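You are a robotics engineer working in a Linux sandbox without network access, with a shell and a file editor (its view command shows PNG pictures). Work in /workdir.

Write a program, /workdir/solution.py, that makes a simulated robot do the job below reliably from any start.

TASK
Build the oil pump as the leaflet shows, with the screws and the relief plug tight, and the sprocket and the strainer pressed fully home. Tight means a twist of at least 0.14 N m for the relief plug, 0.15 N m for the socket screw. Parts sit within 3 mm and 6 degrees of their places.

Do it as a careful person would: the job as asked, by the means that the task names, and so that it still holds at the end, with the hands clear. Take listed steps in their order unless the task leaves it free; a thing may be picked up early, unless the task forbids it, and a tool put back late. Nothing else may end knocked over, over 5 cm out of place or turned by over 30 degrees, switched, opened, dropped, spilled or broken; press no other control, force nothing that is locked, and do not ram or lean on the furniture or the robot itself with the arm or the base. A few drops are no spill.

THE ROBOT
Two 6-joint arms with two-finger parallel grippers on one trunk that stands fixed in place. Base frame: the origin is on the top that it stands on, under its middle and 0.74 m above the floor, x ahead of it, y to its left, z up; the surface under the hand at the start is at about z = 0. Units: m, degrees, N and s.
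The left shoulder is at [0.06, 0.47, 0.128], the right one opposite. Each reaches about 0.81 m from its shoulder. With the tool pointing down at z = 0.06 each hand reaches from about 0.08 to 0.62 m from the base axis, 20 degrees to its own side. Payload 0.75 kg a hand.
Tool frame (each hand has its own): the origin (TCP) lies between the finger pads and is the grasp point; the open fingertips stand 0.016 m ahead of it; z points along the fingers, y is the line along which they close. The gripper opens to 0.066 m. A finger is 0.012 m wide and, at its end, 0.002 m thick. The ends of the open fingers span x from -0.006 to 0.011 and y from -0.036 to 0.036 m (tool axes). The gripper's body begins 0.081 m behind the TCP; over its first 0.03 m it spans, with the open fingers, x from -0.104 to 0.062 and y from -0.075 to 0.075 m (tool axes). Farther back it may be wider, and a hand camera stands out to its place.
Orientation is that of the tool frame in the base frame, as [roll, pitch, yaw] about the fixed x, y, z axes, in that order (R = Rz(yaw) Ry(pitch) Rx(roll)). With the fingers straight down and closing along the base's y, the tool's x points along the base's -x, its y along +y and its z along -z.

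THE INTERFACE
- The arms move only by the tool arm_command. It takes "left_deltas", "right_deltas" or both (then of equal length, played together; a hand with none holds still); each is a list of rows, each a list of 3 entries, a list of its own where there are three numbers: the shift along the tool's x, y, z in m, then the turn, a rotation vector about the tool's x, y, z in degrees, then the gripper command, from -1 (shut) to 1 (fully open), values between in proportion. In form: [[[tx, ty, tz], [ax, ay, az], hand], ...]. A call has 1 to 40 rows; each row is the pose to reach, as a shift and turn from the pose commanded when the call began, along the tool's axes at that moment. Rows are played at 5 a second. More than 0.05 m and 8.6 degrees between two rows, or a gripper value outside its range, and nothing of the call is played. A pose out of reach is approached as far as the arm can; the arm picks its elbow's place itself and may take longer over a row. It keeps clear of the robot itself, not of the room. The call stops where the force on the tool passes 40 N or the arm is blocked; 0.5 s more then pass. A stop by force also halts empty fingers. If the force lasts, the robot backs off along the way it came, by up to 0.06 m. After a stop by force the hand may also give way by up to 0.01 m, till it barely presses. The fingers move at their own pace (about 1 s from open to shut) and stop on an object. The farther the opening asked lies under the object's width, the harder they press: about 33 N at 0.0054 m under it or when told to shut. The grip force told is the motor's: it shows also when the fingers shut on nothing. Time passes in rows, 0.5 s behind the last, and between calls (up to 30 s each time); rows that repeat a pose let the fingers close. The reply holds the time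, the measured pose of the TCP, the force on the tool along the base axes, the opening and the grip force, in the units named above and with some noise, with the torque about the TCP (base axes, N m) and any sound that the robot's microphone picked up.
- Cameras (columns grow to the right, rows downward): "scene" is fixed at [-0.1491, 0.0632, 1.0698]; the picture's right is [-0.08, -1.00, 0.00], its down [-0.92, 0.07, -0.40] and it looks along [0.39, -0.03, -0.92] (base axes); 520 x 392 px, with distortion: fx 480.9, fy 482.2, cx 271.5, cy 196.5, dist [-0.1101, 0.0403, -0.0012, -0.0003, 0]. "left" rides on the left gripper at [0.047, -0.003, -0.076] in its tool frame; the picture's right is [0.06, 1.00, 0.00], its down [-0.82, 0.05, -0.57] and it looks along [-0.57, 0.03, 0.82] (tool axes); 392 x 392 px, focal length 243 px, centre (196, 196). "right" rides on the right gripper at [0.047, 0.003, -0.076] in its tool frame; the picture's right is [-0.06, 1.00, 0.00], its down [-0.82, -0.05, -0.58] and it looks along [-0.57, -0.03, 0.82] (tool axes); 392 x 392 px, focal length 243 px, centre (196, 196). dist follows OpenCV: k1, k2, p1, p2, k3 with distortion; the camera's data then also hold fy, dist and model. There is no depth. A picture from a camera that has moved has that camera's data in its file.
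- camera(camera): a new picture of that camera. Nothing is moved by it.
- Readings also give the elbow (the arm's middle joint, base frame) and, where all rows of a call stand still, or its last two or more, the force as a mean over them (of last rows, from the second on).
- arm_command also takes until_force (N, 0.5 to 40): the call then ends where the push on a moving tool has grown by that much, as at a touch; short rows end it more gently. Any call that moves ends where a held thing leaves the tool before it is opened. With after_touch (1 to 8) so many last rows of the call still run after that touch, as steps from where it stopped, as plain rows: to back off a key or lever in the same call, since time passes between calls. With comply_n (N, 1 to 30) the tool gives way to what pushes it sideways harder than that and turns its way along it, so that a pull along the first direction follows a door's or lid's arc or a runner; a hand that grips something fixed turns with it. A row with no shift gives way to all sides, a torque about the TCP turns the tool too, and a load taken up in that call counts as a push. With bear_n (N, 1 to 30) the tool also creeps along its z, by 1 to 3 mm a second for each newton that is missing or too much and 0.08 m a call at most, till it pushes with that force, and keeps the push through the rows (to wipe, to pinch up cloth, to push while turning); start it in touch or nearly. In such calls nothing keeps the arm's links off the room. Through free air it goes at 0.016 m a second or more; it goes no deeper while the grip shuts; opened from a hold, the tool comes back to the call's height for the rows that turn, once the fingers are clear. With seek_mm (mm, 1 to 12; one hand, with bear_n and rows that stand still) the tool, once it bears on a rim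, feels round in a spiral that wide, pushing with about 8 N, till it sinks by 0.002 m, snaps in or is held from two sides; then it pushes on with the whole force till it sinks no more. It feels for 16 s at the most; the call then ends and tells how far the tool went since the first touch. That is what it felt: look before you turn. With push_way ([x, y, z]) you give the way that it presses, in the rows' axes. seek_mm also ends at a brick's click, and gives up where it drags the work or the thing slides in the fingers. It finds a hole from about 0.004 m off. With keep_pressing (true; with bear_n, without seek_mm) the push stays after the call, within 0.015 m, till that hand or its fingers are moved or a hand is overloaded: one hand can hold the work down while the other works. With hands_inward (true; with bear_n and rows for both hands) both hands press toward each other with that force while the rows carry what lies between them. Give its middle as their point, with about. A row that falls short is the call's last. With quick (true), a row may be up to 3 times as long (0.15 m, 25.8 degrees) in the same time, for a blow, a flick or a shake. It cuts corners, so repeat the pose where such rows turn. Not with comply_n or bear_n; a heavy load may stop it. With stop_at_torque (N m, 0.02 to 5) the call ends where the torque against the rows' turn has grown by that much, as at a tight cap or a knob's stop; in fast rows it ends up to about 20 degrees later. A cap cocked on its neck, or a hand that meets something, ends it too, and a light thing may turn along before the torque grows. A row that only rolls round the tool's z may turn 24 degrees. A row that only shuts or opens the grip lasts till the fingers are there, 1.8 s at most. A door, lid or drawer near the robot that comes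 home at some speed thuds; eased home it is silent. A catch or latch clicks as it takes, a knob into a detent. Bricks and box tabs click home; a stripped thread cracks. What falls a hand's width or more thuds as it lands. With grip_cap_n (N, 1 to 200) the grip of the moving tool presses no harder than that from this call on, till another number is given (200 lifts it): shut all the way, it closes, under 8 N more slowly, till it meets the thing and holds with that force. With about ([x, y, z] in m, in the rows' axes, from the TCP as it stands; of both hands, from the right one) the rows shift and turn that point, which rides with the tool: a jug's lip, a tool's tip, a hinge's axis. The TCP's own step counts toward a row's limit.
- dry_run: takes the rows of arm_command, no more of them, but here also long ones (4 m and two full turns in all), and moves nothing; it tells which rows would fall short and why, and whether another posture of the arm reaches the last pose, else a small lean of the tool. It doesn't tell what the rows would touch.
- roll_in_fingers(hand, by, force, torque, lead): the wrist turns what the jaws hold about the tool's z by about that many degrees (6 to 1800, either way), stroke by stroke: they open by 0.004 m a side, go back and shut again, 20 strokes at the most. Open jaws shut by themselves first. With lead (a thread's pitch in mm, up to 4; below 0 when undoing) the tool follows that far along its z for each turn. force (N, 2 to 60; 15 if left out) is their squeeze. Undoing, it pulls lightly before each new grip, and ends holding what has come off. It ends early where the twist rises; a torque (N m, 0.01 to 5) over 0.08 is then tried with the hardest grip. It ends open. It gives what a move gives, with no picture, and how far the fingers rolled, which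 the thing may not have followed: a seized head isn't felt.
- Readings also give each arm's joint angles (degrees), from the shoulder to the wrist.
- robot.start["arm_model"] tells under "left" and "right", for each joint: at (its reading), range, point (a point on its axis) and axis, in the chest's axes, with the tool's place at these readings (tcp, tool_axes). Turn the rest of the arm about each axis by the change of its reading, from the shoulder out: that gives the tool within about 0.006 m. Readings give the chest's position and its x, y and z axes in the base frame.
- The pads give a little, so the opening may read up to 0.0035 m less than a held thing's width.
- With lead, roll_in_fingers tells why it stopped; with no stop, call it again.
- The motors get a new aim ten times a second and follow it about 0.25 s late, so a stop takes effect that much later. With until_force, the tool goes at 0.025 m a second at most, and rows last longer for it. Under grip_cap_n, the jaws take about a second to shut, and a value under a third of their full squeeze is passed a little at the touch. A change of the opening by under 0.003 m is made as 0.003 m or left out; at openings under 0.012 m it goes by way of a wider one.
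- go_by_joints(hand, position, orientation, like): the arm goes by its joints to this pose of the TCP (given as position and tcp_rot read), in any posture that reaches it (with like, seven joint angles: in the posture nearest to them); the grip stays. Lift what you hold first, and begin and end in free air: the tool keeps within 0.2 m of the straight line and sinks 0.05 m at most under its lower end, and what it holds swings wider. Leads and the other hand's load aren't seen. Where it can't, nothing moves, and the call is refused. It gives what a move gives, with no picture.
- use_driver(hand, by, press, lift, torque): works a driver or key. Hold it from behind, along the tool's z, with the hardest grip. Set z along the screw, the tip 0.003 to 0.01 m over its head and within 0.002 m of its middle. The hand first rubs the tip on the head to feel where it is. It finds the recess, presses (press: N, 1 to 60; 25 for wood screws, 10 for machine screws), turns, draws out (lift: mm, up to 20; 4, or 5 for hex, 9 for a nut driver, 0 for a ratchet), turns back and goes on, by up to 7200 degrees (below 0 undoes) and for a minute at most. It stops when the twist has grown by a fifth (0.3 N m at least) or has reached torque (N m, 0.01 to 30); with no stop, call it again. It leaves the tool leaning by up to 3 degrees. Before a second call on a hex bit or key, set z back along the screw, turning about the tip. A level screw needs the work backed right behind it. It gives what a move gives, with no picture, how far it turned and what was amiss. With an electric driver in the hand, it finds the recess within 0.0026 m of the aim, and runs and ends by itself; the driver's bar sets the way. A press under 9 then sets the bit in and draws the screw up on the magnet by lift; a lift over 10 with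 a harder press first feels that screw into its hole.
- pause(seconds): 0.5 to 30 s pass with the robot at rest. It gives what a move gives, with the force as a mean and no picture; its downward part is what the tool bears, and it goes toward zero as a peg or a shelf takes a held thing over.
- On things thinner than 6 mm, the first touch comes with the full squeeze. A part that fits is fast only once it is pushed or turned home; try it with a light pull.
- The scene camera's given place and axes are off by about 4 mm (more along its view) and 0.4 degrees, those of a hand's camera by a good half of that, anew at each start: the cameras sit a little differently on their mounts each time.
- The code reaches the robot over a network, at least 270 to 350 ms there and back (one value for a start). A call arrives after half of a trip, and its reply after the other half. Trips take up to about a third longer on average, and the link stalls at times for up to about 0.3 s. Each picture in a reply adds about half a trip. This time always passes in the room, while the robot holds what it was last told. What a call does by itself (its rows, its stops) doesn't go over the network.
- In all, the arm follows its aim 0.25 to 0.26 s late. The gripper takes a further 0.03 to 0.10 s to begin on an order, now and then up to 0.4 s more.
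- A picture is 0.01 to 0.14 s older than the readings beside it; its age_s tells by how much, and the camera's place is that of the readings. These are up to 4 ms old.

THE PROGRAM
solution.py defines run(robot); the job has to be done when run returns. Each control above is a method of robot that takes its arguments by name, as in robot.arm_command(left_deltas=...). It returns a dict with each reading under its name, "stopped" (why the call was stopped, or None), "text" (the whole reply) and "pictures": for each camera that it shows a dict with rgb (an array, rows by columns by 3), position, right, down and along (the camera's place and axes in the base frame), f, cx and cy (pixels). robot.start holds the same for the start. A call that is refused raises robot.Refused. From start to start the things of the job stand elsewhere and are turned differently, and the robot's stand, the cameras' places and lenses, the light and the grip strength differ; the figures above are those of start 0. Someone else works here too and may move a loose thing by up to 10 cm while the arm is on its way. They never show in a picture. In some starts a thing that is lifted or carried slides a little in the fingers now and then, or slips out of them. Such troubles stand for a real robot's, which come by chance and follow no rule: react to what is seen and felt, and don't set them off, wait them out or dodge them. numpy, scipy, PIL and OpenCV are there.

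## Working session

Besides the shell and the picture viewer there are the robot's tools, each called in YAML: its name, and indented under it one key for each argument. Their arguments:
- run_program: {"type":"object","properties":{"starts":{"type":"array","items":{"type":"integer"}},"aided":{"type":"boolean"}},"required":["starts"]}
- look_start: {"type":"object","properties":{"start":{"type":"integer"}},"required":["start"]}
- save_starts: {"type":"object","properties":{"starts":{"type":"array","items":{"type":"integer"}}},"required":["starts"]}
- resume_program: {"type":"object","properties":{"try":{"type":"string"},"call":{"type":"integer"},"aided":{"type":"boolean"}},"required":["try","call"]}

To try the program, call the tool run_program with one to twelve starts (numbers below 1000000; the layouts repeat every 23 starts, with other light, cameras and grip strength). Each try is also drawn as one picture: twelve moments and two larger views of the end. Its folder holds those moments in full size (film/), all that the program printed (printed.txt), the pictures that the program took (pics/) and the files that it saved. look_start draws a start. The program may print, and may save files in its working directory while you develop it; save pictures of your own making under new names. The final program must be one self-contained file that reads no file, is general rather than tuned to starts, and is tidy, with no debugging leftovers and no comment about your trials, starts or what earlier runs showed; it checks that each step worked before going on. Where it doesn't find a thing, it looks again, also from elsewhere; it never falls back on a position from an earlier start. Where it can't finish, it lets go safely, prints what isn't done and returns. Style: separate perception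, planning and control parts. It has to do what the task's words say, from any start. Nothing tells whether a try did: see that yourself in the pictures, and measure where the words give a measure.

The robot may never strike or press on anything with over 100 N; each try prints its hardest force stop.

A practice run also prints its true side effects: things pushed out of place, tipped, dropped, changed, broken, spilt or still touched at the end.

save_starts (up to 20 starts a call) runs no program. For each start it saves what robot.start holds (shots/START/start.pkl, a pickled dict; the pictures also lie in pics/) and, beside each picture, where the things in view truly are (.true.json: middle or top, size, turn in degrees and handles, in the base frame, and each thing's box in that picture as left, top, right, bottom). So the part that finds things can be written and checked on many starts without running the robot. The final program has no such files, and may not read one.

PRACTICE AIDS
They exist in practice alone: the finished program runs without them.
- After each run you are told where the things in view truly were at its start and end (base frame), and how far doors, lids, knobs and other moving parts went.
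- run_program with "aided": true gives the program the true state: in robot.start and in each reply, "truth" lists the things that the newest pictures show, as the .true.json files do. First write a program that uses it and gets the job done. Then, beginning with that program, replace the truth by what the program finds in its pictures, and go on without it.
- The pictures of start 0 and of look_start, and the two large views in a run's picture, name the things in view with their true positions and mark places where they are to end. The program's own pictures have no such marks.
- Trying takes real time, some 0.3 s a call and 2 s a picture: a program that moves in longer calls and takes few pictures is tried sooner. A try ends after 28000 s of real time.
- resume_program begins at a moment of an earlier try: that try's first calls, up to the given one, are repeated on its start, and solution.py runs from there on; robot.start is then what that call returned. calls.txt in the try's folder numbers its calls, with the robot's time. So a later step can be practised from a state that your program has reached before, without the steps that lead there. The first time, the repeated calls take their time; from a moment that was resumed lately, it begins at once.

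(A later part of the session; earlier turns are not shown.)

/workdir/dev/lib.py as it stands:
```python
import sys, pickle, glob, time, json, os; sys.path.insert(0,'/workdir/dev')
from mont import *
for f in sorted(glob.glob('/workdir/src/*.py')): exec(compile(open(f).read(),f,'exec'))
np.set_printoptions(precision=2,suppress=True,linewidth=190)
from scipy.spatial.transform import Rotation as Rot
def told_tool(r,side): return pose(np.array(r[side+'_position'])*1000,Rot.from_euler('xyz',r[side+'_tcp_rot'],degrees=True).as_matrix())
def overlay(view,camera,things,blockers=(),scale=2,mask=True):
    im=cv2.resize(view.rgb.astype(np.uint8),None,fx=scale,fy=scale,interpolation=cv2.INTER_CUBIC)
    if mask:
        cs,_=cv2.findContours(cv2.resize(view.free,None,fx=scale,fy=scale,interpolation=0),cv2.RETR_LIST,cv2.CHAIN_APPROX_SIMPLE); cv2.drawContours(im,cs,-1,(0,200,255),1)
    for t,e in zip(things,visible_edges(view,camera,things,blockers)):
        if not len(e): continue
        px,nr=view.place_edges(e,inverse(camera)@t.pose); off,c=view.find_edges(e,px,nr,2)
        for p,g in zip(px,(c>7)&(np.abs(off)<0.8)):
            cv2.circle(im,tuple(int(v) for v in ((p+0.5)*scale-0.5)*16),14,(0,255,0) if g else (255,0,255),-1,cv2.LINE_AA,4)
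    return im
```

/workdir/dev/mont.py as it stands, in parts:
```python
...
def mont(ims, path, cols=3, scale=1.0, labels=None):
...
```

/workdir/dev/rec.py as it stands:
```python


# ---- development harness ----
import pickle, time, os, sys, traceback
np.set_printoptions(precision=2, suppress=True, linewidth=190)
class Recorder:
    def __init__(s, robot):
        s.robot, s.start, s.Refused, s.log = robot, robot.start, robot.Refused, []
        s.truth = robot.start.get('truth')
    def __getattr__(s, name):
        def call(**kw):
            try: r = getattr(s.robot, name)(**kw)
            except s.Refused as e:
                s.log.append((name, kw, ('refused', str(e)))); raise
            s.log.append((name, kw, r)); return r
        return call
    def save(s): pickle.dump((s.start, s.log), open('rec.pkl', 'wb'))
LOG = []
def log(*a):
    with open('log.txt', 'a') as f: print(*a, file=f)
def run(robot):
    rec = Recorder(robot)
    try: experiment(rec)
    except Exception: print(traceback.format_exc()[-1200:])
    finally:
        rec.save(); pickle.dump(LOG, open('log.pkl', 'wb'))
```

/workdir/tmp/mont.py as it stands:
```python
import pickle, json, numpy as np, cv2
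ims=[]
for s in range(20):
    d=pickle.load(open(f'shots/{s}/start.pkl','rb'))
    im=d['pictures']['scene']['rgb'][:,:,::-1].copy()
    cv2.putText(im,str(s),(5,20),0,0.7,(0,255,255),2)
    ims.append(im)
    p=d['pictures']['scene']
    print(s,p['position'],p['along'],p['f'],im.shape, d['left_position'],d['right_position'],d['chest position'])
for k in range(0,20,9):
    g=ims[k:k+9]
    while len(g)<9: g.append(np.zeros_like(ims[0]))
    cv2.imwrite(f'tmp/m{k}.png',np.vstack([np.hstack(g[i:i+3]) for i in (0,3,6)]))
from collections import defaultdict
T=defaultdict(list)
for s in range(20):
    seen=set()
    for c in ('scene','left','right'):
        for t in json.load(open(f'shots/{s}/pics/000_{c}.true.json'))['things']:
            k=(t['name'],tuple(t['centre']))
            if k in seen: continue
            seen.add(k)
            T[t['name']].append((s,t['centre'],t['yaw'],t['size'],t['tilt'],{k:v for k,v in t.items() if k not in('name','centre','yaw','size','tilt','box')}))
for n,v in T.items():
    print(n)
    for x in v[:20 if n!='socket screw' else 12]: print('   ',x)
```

resume_program:
  try: "runs/023_start3"
  call: 2
  aided: true

```text
start 3: the program ran to its end; ended at 5 s after 0 calls; force stops 0; side effects: none; picture: runs/024_start3/film.png
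truly, at the start (base frame, m): drive gear middle [0.25, 0.349, 0.05], turned -90.0 degrees; relief piston middle [0.225, -0.104, 0.015], turned -90.0 degrees; relief spring middle [0.225, -0.14, 0.015], turned -90.0 degrees; pump cover middle [0.338, 0.475, 0.014], turned -105.0 degrees; shaft seal middle [0.082, -0.259, 0.005], turned -81.0 degrees; relief plug middle [0.175, -0.178, 0.019], turned -90.0 degrees; chain sprocket middle [0.243, -0.317, 0.009], turned -93.0 degrees; oil strainer middle [0.16, 0.35, 0.044], turned -90.0 degrees; socket screw middle [0.157, -0.14, 0.018], turned -90.0 degrees; socket screw middle [0.157, -0.104, 0.018], turned -90.0 degrees; socket screw middle [0.191, -0.14, 0.018], turned -90.0 degrees; socket screw middle [0.191, -0.104, 0.018], turned -90.0 degrees; leaflet middle [0.405, 0.022, 0.133], turned -88.0 degrees; hex key middle [0.257, -0.178, 0.07], turned -90.0 degrees
truly, at the end (base frame, m): idler pin middle [0.25, 0.295, 0.023], turned -90.0 degrees; drive gear middle [0.25, 0.349, 0.05], turned -90.0 degrees; idler gear middle [0.219, 0.475, 0.012], turned -54.0 degrees; relief piston middle [0.225, -0.104, 0.015], turned -90.0 degrees; relief spring middle [0.225, -0.14, 0.015], turned -90.0 degrees; pump cover middle [0.338, 0.475, 0.014], turned -105.0 degrees; shaft seal middle [0.082, -0.259, 0.005], turned -81.0 degrees; relief plug middle [0.175, -0.178, 0.019], turned -90.0 degrees; chain sprocket middle [0.243, -0.317, 0.009], turned -93.0 degrees; oil strainer middle [0.16, 0.35, 0.044], turned -90.0 degrees; socket screw middle [0.157, -0.14, 0.018], turned -90.0 degrees; socket screw middle [0.157, -0.104, 0.018], turned -90.0 degrees; socket screw middle [0.191, -0.14, 0.018], turned -90.0 degrees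; socket screw middle [0.191, -0.104, 0.018], turned -90.0 degrees; hex key middle [0.257, -0.178, 0.07], turned -90.0 degrees; leaflet middle [0.405, 0.022, 0.133], turned -88.0 degrees
Traceback (most recent call last):
  File "solution.py", line 927, in run
    try: experiment(rec)
         ~~~~~~~~~~^^^^^
  File "solution.py", line 1063, in experiment
    s=Scrap(robot); a=s.L
  File "solution.py", line 941, in __init__
    s.L,s.R=Arm(robot,'left'),Arm(robot,'right'); s.eyes={a.side:Eye(robot,a) for a in (s.L,s.R)}; s.held={}
                                                                 ~~~^^^^^^^^^
  File "solution.py", line 863, in __init__
    self.told_mount = inverse(arm.read) @ View(robot.start["pictures"][arm.side]).told_pose
                                               ~~~~~~~~~~~~~~~~~~~~~~~^^^^^^^^^^
KeyError: 'left'
```

```bash
cd /workdir && cut -c1-230 runs/024_start3/log.txt
```

```text
cut: runs/024_start3/log.txt: No such file or directory
```

run_program:
  starts: [3]
  aided: true

```text
start 3: the program ran to its end; ended at 793 s after 206 calls; force stops 0; side effects: none; picture: runs/025_start3/film.png
truly, at the start (base frame, m): drive gear middle [0.25, 0.349, 0.05], turned -90.0 degrees; relief piston middle [0.225, -0.104, 0.015], turned -90.0 degrees; relief spring middle [0.225, -0.14, 0.015], turned -90.0 degrees; pump cover middle [0.338, 0.475, 0.014], turned -105.0 degrees; shaft seal middle [0.082, -0.259, 0.005], turned -81.0 degrees; relief plug middle [0.175, -0.178, 0.019], turned -90.0 degrees; chain sprocket middle [0.243, -0.317, 0.009], turned -93.0 degrees; oil strainer middle [0.16, 0.35, 0.044], turned -90.0 degrees; socket screw middle [0.157, -0.14, 0.018], turned -90.0 degrees; socket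 screw middle [0.157, -0.104, 0.018], turned -90.0 degrees; socket screw middle [0.191, -0.14, 0.018], turned -90.0 degrees; socket screw middle [0.191, -0.104, 0.018], turned -90.0 degrees; leaflet middle [0.405, 0.022, 0.133], turned -88.0 degrees; hex key middle [0.257, -0.178, 0.07], turned -90.0 degrees
truly, at the end (base frame, m): idler pin middle [0.25, 0.295, 0.023], turned -90.0 degrees; drive gear middle [0.25, 0.349, 0.05], turned -90.0 degrees; idler gear middle [0.219, 0.475, 0.012], turned -54.0 degrees; relief piston middle [0.225, -0.104, 0.015], turned -90.0 degrees; relief spring middle [0.225, -0.14, 0.015], turned -90.0 degrees; pump cover middle [0.338, 0.475, 0.014], turned -105.0 degrees; shaft seal middle [0.082, -0.259, 0.005], turned -81.0 degrees; relief plug middle [0.175, -0.178, 0.019], turned -90.0 degrees; chain sprocket middle [0.243, -0.317, 0.009], turned -93.0 degrees; oil strainer middle [0.16, 0.35, 0.044], turned -90.0 degrees; socket screw middle [0.157, -0.14, 0.018], turned -90.0 degrees; socket screw middle [0.157, -0.104, 0.018], turned -90.0 degrees; socket screw middle [0.191, -0.14, 0.018], turned -90.0 degrees; socket screw middle [0.191, -0.104, 0.018], turned -90.0 degrees; leaflet middle [0.405, 0.022, 0.133], turned -88.0 degrees; hex key middle [0.257, -0.178, 0.07], turned -90.0 degrees
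```

```bash
cd /workdir && cut -c1-230 runs/025_start3/log.txt
```

```text
sync lead [ 0.3  -0.68  0.11 -0.04 -0.22  0.31] centre [ 0.05  0.07 -0.23  0.    0.03  0.09] 
sync lead [ 0.17 -1.68  0.19 -0.09 -0.34 -0.3 ] centre [-0.07 -0.9  -0.15  0.   -0.09 -0.08] 
1 step 14.99016769080052 sd [0.87 0.59 1.07 0.2  0.07 0.12] mean [-1.98 -2.55 -8.46  0.73  0.69  0.16  1.52  4.86 -8.39  1.7   0.36 -0.16]
6 step 2.498361281800087 sd [0.62 0.68 0.55 0.15 0.09 0.13] mean [-2.64 -3.09 -6.96  0.7   0.61  0.05  1.19  5.66 -7.95  1.8   0.43 -0.07]
20 step 0.749508384540026 sd [0.55 0.78 0.43 0.13 0.14 0.15] mean [-1.91 -2.86 -6.54  0.65  0.55  0.12  1.25  5.68 -7.86  1.87  0.5  -0.11]
60 step 0.24983612818000867 sd [0.4  0.64 0.34 0.14 0.11 0.14] mean [-1.83 -3.76 -5.73  0.53  0.5   0.11  1.16  5.81 -7.29  1.86  0.5  -0.2 ]
160 step 0.09368854806750325 sd [0.63 0.65 0.46 0.14 0.09 0.17] mean [-2.08 -4.03 -5.4   0.47  0.58  0.08  1.23  6.77 -6.86  1.97  0.57 -0.11]
```

```bash
cd /workdir
head -16 runs/020_start10/log.txt | cut -c1-260 | grep -v -e 'truth dowel' -e 'truth relief [ps][ip]'; ls -la --time-style=full-iso runs/023_start*/rec.pkl runs/025_start3/rec.pkl runs/023_start3/solution.py runs/025_start3/* 2>/dev/null | cut -c30-; python -c "
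import json; d=json.load(open('shots/3/pics/000_scene.true.json')); print(json.dumps(d)[:900])"
```

```text
sense 1.0 [67.22 36.69 61.49  3.37 80.87  8.63] [-175.  175.]
[-0.04  0.26  1.92 -0.23  0.19 -0.08]
dipped [ 0.92 -0.15 -1.69 -0.39  0.38 -0.16] [-2.1 -6.3 -2. ]
7 look in (0.9, 360, array([ 0.03,  0.18, -0.14, -0.01,  0.01,  0.  ]))
   truth relief plug [  0. -78.  72.] -60.0 0 [0.062, 0.082]
8 seek 18.1 [ 0.83 -0.13 -2.55 -0.49 -0.13  0.25] [-3.4 -6.   0.4] 22.9 mean [0.44, -0.93, 7.53] 
     the right tool went since the first touch: [-0.0001, 0.0, -0.0007]
  resync 1.0 [-0.   -0.01 -0.   -0.04  0.03 -0.01] [ 0.9  0.  -0.5] 
10 look in (0.88, 357, array([-0.05, -0.08, -0.07, -0.03, -0.  ,  0.01]))
   truth relief plug [  0. -78.  72.] -60.0 0 [0.062, 0.082]
11 twist 120 got 119.36 lead 0.41 moved [ 0.76 -2.   -0.5 ] tq -0.0915851812141858 [-3.2 -9.6  1.5] 22.9 
  resync 1.0 [0. 0. 0. 0. 0. 0.] [ 0.1 -0.6 -0.2] 
476 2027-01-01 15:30:58.311006445 +0000 runs/023_start10/rec.pkl
451 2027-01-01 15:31:06.611006796 +0000 runs/023_start3/rec.pkl
884 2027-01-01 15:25:41.453230960 +0000 runs/023_start3/solution.py
716 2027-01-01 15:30:57.469566013 +0000 runs/023_start7/rec.pkl
790 1970-01-01 00:00:00.000000000 +0000 runs/025_start3/calls.txt
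278 1970-01-01 00:00:00.000000000 +0000 runs/025_start3/film.png
  5 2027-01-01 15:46:44.978218353 +0000 runs/025_start3/log.pkl
891 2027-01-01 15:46:44.966105255 +0000 runs/025_start3/log.txt
  0 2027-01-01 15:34:16.436336215 +0000 runs/025_start3/printed.txt
504 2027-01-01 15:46:44.971046374 +0000 runs/025_start3/rec.pkl
504 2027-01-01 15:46:44.971046374 +0000 runs/025_start3/rec.pkl
262 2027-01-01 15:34:16.108728721 +0000 runs/025_start3/solution.py



96 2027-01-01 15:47:09.527047410 +0000 .
96 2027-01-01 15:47:09.547047411 +0000 ..
23 1970-01-01 00:00:00.000000000 +0000 00_0s.png
37 1970-01-01 00:00:00.000000000 +0000 01_36s.png
22 1970-01-01 00:00:00.000000000 +0000 02_64s.png
21 1970-01-01 00:00:00.000000000 +0000 03_100s.png
80 1970-01-01 00:00:00.000000000 +0000 04_129s.png
96 1970-01-01 00:00:00.000000000 +0000 05_192s.png
65 1970-01-01 00:00:00.000000000 +0000 06_245s.png
86 1970-01-01 00:00:00.000000000 +0000 07_348s.png
85 1970-01-01 00:00:00.000000000 +0000 08_435s.png
44 1970-01-01 00:00:00.000000000 +0000 09_601s.png
75 1970-01-01 00:00:00.000000000 +0000 10_706s.png
43 1970-01-01 00:00:00.000000000 +0000 11_793s.png



96 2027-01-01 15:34:16.937736253 +0000 .
96 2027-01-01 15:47:09.547047411 +0000 ..
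98 1970-01-01 00:00:00.000000000 +0000 000_left.json
88 1970-01-01 00:00:00.000000000 +0000 000_left.png
01 1970-01-01 00:00:00.000000000 +0000 000_right.json
53 1970-01-01 00:00:00.000000000 +0000 000_right.png
80 1970-01-01 00:00:00.000000000 +0000 000_scene.json
87 1970-01-01 00:00:00.000000000 +0000 000_scene.png
{"time_s": 0.0, "things": [{"name": "drive gear", "centre": [0.25, 0.349, 0.05], "size": [0.038, 0.038, 0.092], "yaw": -90.0, "tilt": 0, "foot_top_z": [0.004, 0.096], "box": [143, 166, 153, 170]}, {"name": "relief piston", "centre": [0.225, -0.104, 0.015], "size": [0.014, 0.014, 0.022], "yaw": -90.0, "tilt": 0, "foot_top_z": [0.004, 0.026], "box": [322, 179, 328, 186]}, {"name": "relief spring", "centre": [0.225, -0.14, 0.015], "size": [0.012, 0.012, 0.021], "yaw": -90.0, "tilt": 0, "foot_top_z": [0.004, 0.025], "box": [336, 180, 341, 186]}, {"name": "pump cover", "centre": [0.338, 0.475, 0.014], "size": [0.116, 0.084, 0.027], "yaw": -105.0, "tilt": 0, "foot_top_z": [0.0, 0.027], "box": [85, 114, 120, 148]}, {"name": "shaft seal", "centre": [0.082, -0.259, 0.005], "size": [0.024, 0.024, 0.009], "yaw": -81.0, "tilt": 0, "foot_top_z": [0.0, 0.009], "box": [381, 237, 391, 248]}, {"name": "r
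```

```bash
cd /workdir && python - <<'E'
exec(open('dev/lib.py').read())
ims=[];lab=[]
for k in (1,3,5,8,12,15):
    st=pickle.load(open(f'shots/{k}/start.pkl','rb')); ims.append(np.asarray(st['pictures']['scene']['rgb'])); lab.append(k)
mont(ims,'tmp/a.png',3,1,lab)
E
```

```text
(no output)
```

View /workdir/tmp/a.png

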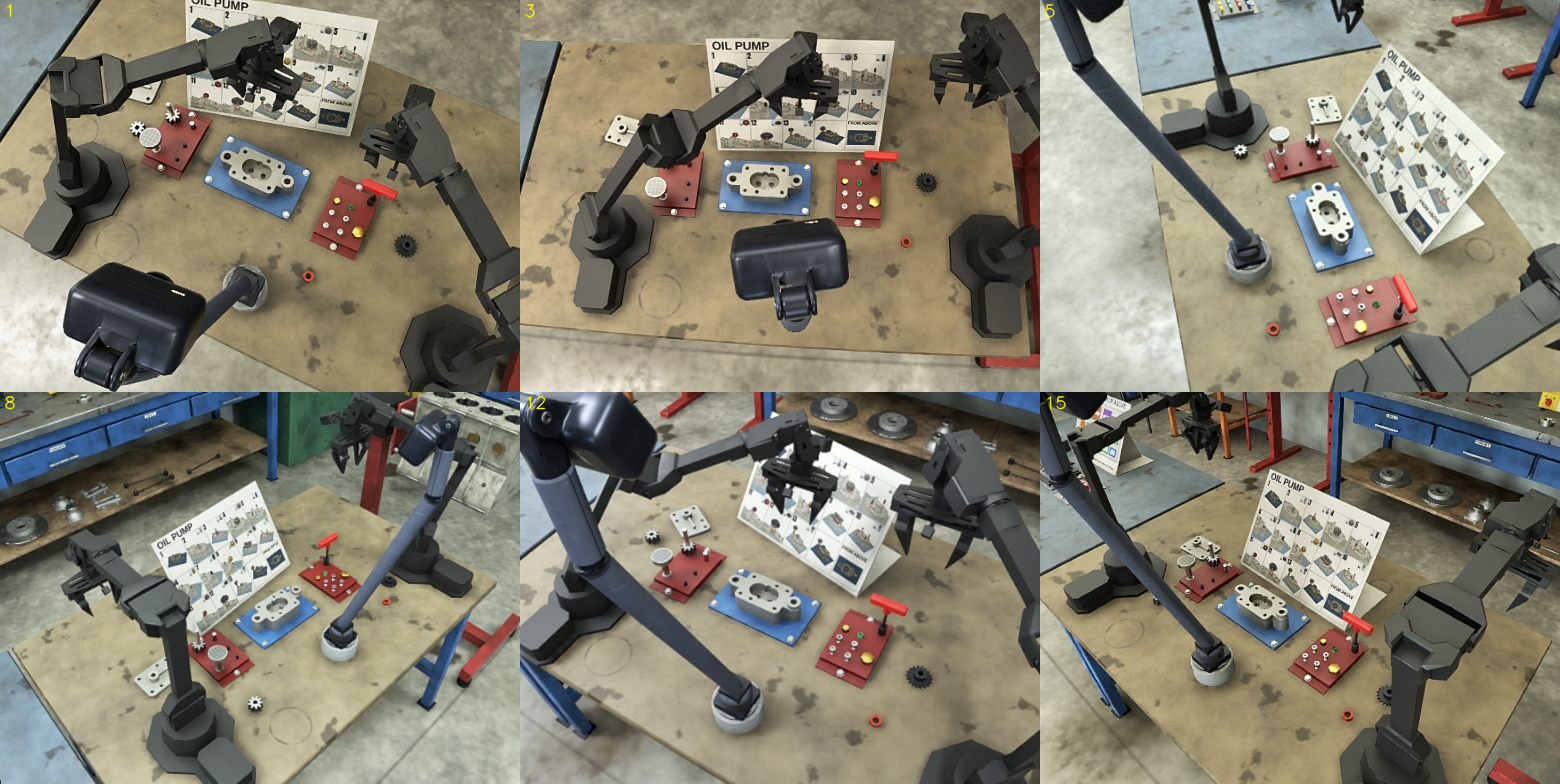

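```bash
cd /workdir && ls -la . src dev && wc -l src/*.py dev/*.py && cat dev/build.sh
```

```text
.:
total 104
drwxr-xr-x 10 agent agent  4096 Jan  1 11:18 .
drwxr-xr-x 22 root  root   4096 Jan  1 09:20 ..
drwxr-xr-x  2 agent agent  4096 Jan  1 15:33 __pycache__
drwxr-xr-x  2 agent agent  4096 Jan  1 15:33 dev
drwxr-xr-x  2 agent agent  4096 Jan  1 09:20 pics
drwxr-xr-x 33 agent agent  4096 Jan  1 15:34 runs
drwxr-xr-x 22 agent agent  4096 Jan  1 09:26 shots
-rw-r--r--  1 agent agent 55262 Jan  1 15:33 solution.py
drwxr-xr-x  2 agent agent  4096 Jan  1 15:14 src
drwxr-xr-x  3 agent agent  4096 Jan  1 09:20 start0
drwxr-xr-x  2 agent agent  4096 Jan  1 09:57 tmp

dev:
total 204
drwxr-xr-x  2 agent agent 4096 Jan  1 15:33 .
drwxr-xr-x 10 agent agent 4096 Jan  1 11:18 ..
-rw-r--r--  1 agent agent 1225 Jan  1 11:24 an1.py
-rw-r--r--  1 agent agent 1709 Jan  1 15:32 an10.py
-rw-r--r--  1 agent agent 1374 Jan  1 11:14 an2.py
-rw-r--r--  1 agent agent 2057 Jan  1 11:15 an3.py
-rw-r--r--  1 agent agent  572 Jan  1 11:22 an4.py
-rw-r--r--  1 agent agent  992 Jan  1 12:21 an5.py
-rw-r--r--  1 agent agent  563 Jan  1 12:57 an6.py
-rw-r--r--  1 agent agent  603 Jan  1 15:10 an7.py
-rw-r--r--  1 agent agent 1722 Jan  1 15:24 an8.py
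-rw-r--r--  1 agent agent  971 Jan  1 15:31 an9.py
-rw-r--r--  1 agent agent 5475 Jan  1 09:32 ba0.py
-rw-r--r--  1 agent agent 1399 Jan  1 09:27 base0.py
-rwxr-xr-x  1 agent agent  299 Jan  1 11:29 build.sh
-rw-r--r--  1 agent agent 3281 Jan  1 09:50 cal.py
-rw-r--r--  1 agent agent 4362 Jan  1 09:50 cal1.py
-rw-r--r--  1 agent agent 3221 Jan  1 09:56 cal2.py
-rw-r--r--  1 agent agent 4935 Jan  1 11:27 cal3.py
-rw-r--r--  1 agent agent 1178 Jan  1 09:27 exp1.py
-rw-r--r--  1 agent agent 1725 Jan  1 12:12 exp10.py
-rw-r--r--  1 agent agent  891 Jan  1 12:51 exp11.py
-rw-r--r--  1 agent agent  536 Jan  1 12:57 exp12.py
-rw-r--r--  1 agent agent  699 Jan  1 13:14 exp13.py
-rw-r--r--  1 agent agent  694 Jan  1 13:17 exp14.py
-rw-r--r--  1 agent agent  598 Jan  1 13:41 exp15.py
-rw-r--r--  1 agent agent  536 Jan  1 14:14 exp16.py
-rw-r--r--  1 agent agent 1159 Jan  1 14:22 exp17.py
-rw-r--r--  1 agent agent  439 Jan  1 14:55 exp18.py
-rw-r--r--  1 agent agent  965 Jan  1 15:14 exp19.py
-rw-r--r--  1 agent agent 1939 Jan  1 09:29 exp2.py
-rw-r--r--  1 agent agent 1214 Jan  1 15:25 exp20.py
-rw-r--r--  1 agent agent  592 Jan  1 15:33 exp21.py
-rw-r--r--  1 agent agent 1762 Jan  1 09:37 exp3.py
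-rw-r--r--  1 agent agent 1184 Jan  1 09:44 exp4.py
-rw-r--r--  1 agent agent 1774 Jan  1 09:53 exp5.py
-rw-r--r--  1 agent agent 1136 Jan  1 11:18 exp6.py
-rw-r--r--  1 agent agent 2844 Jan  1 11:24 exp7.py
-rw-r--r--  1 agent agent  679 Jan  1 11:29 exp8.py
-rw-r--r--  1 agent agent 1454 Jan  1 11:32 exp9.py
-rw-r--r--  1 agent agent 1231 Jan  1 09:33 kin.py
-rw-r--r--  1 agent agent 1164 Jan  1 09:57 lib.py
-rw-r--r--  1 agent agent 1771 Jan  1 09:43 mont.py
-rw-r--r--  1 agent agent  931 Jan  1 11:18 rec.py
-rw-r--r--  1 agent agent 9923 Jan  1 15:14 scrap.py
-rw-r--r--  1 agent agent  824 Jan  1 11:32 see.py

src:
total 68
drwxr-xr-x  2 agent agent 4096 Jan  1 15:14 .
drwxr-xr-x 10 agent agent 4096 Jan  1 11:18 ..
-rw-r--r--  1 agent agent  409 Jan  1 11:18 00_head.py
-rw-r--r--  1 agent agent 3658 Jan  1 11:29 10_geom.py
-rw-r--r--  1 agent agent 4230 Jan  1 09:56 20_shape.py
-rw-r--r--  1 agent agent 5850 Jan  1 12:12 30_things.py
-rw-r--r--  1 agent agent 5318 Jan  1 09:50 40_view.py
-rw-r--r--  1 agent agent 8174 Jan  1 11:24 45_fit.py
-rw-r--r--  1 agent agent 2475 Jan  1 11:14 60_chain.py
-rw-r--r--  1 agent agent 3294 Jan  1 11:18 62_calibration.py
-rw-r--r--  1 agent agent 7949 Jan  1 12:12 65_arm.py
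-rw-r--r--  1 agent agent 2459 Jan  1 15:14 67_eye.py
    12 src/00_head.py
   117 src/10_geom.py
    90 src/20_shape.py
   133 src/30_things.py
    91 src/40_view.py
   153 src/45_fit.py
    51 src/60_chain.py
    63 src/62_calibration.py
   147 src/65_arm.py
    47 src/67_eye.py
    17 dev/an1.py
    30 dev/an10.py
    21 dev/an2.py
    34 dev/an3.py
     8 dev/an4.py
    18 dev/an5.py
    10 dev/an6.py
    11 dev/an7.py
    27 dev/an8.py
    15 dev/an9.py
    56 dev/ba0.py
    31 dev/base0.py
    58 dev/cal.py
    56 dev/cal1.py
    53 dev/cal2.py
    56 dev/cal3.py
    24 dev/exp1.py
    23 dev/exp10.py
    17 dev/exp11.py
    11 dev/exp12.py
    14 dev/exp13.py
    14 dev/exp14.py
    10 dev/exp15.py
    10 dev/exp16.py
    18 dev/exp17.py
     8 dev/exp18.py
    14 dev/exp19.py
    42 dev/exp2.py
    18 dev/exp20.py
    11 dev/exp21.py
    33 dev/exp3.py
    25 dev/exp4.py
    27 dev/exp5.py
    16 dev/exp6.py
    43 dev/exp7.py
    14 dev/exp8.py
    24 dev/exp9.py
    28 dev/kin.py
    16 dev/lib.py
    28 dev/mont.py
    26 dev/rec.py
   131 dev/scrap.py
    11 dev/see.py
  2061 total
#!/bin/bash
# build.sh -> final program ; build.sh a b -> src + dev/rec.py + dev/a.py + dev/b.py
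cd /workdir
cat src/*.py > solution.py
if [ -n "$1" ]; then cat dev/rec.py >> solution.py; for f in "$@"; do cat dev/$f.py >> solution.py; done; fi
python -m py_compile solution.py && wc -l solution.py
```

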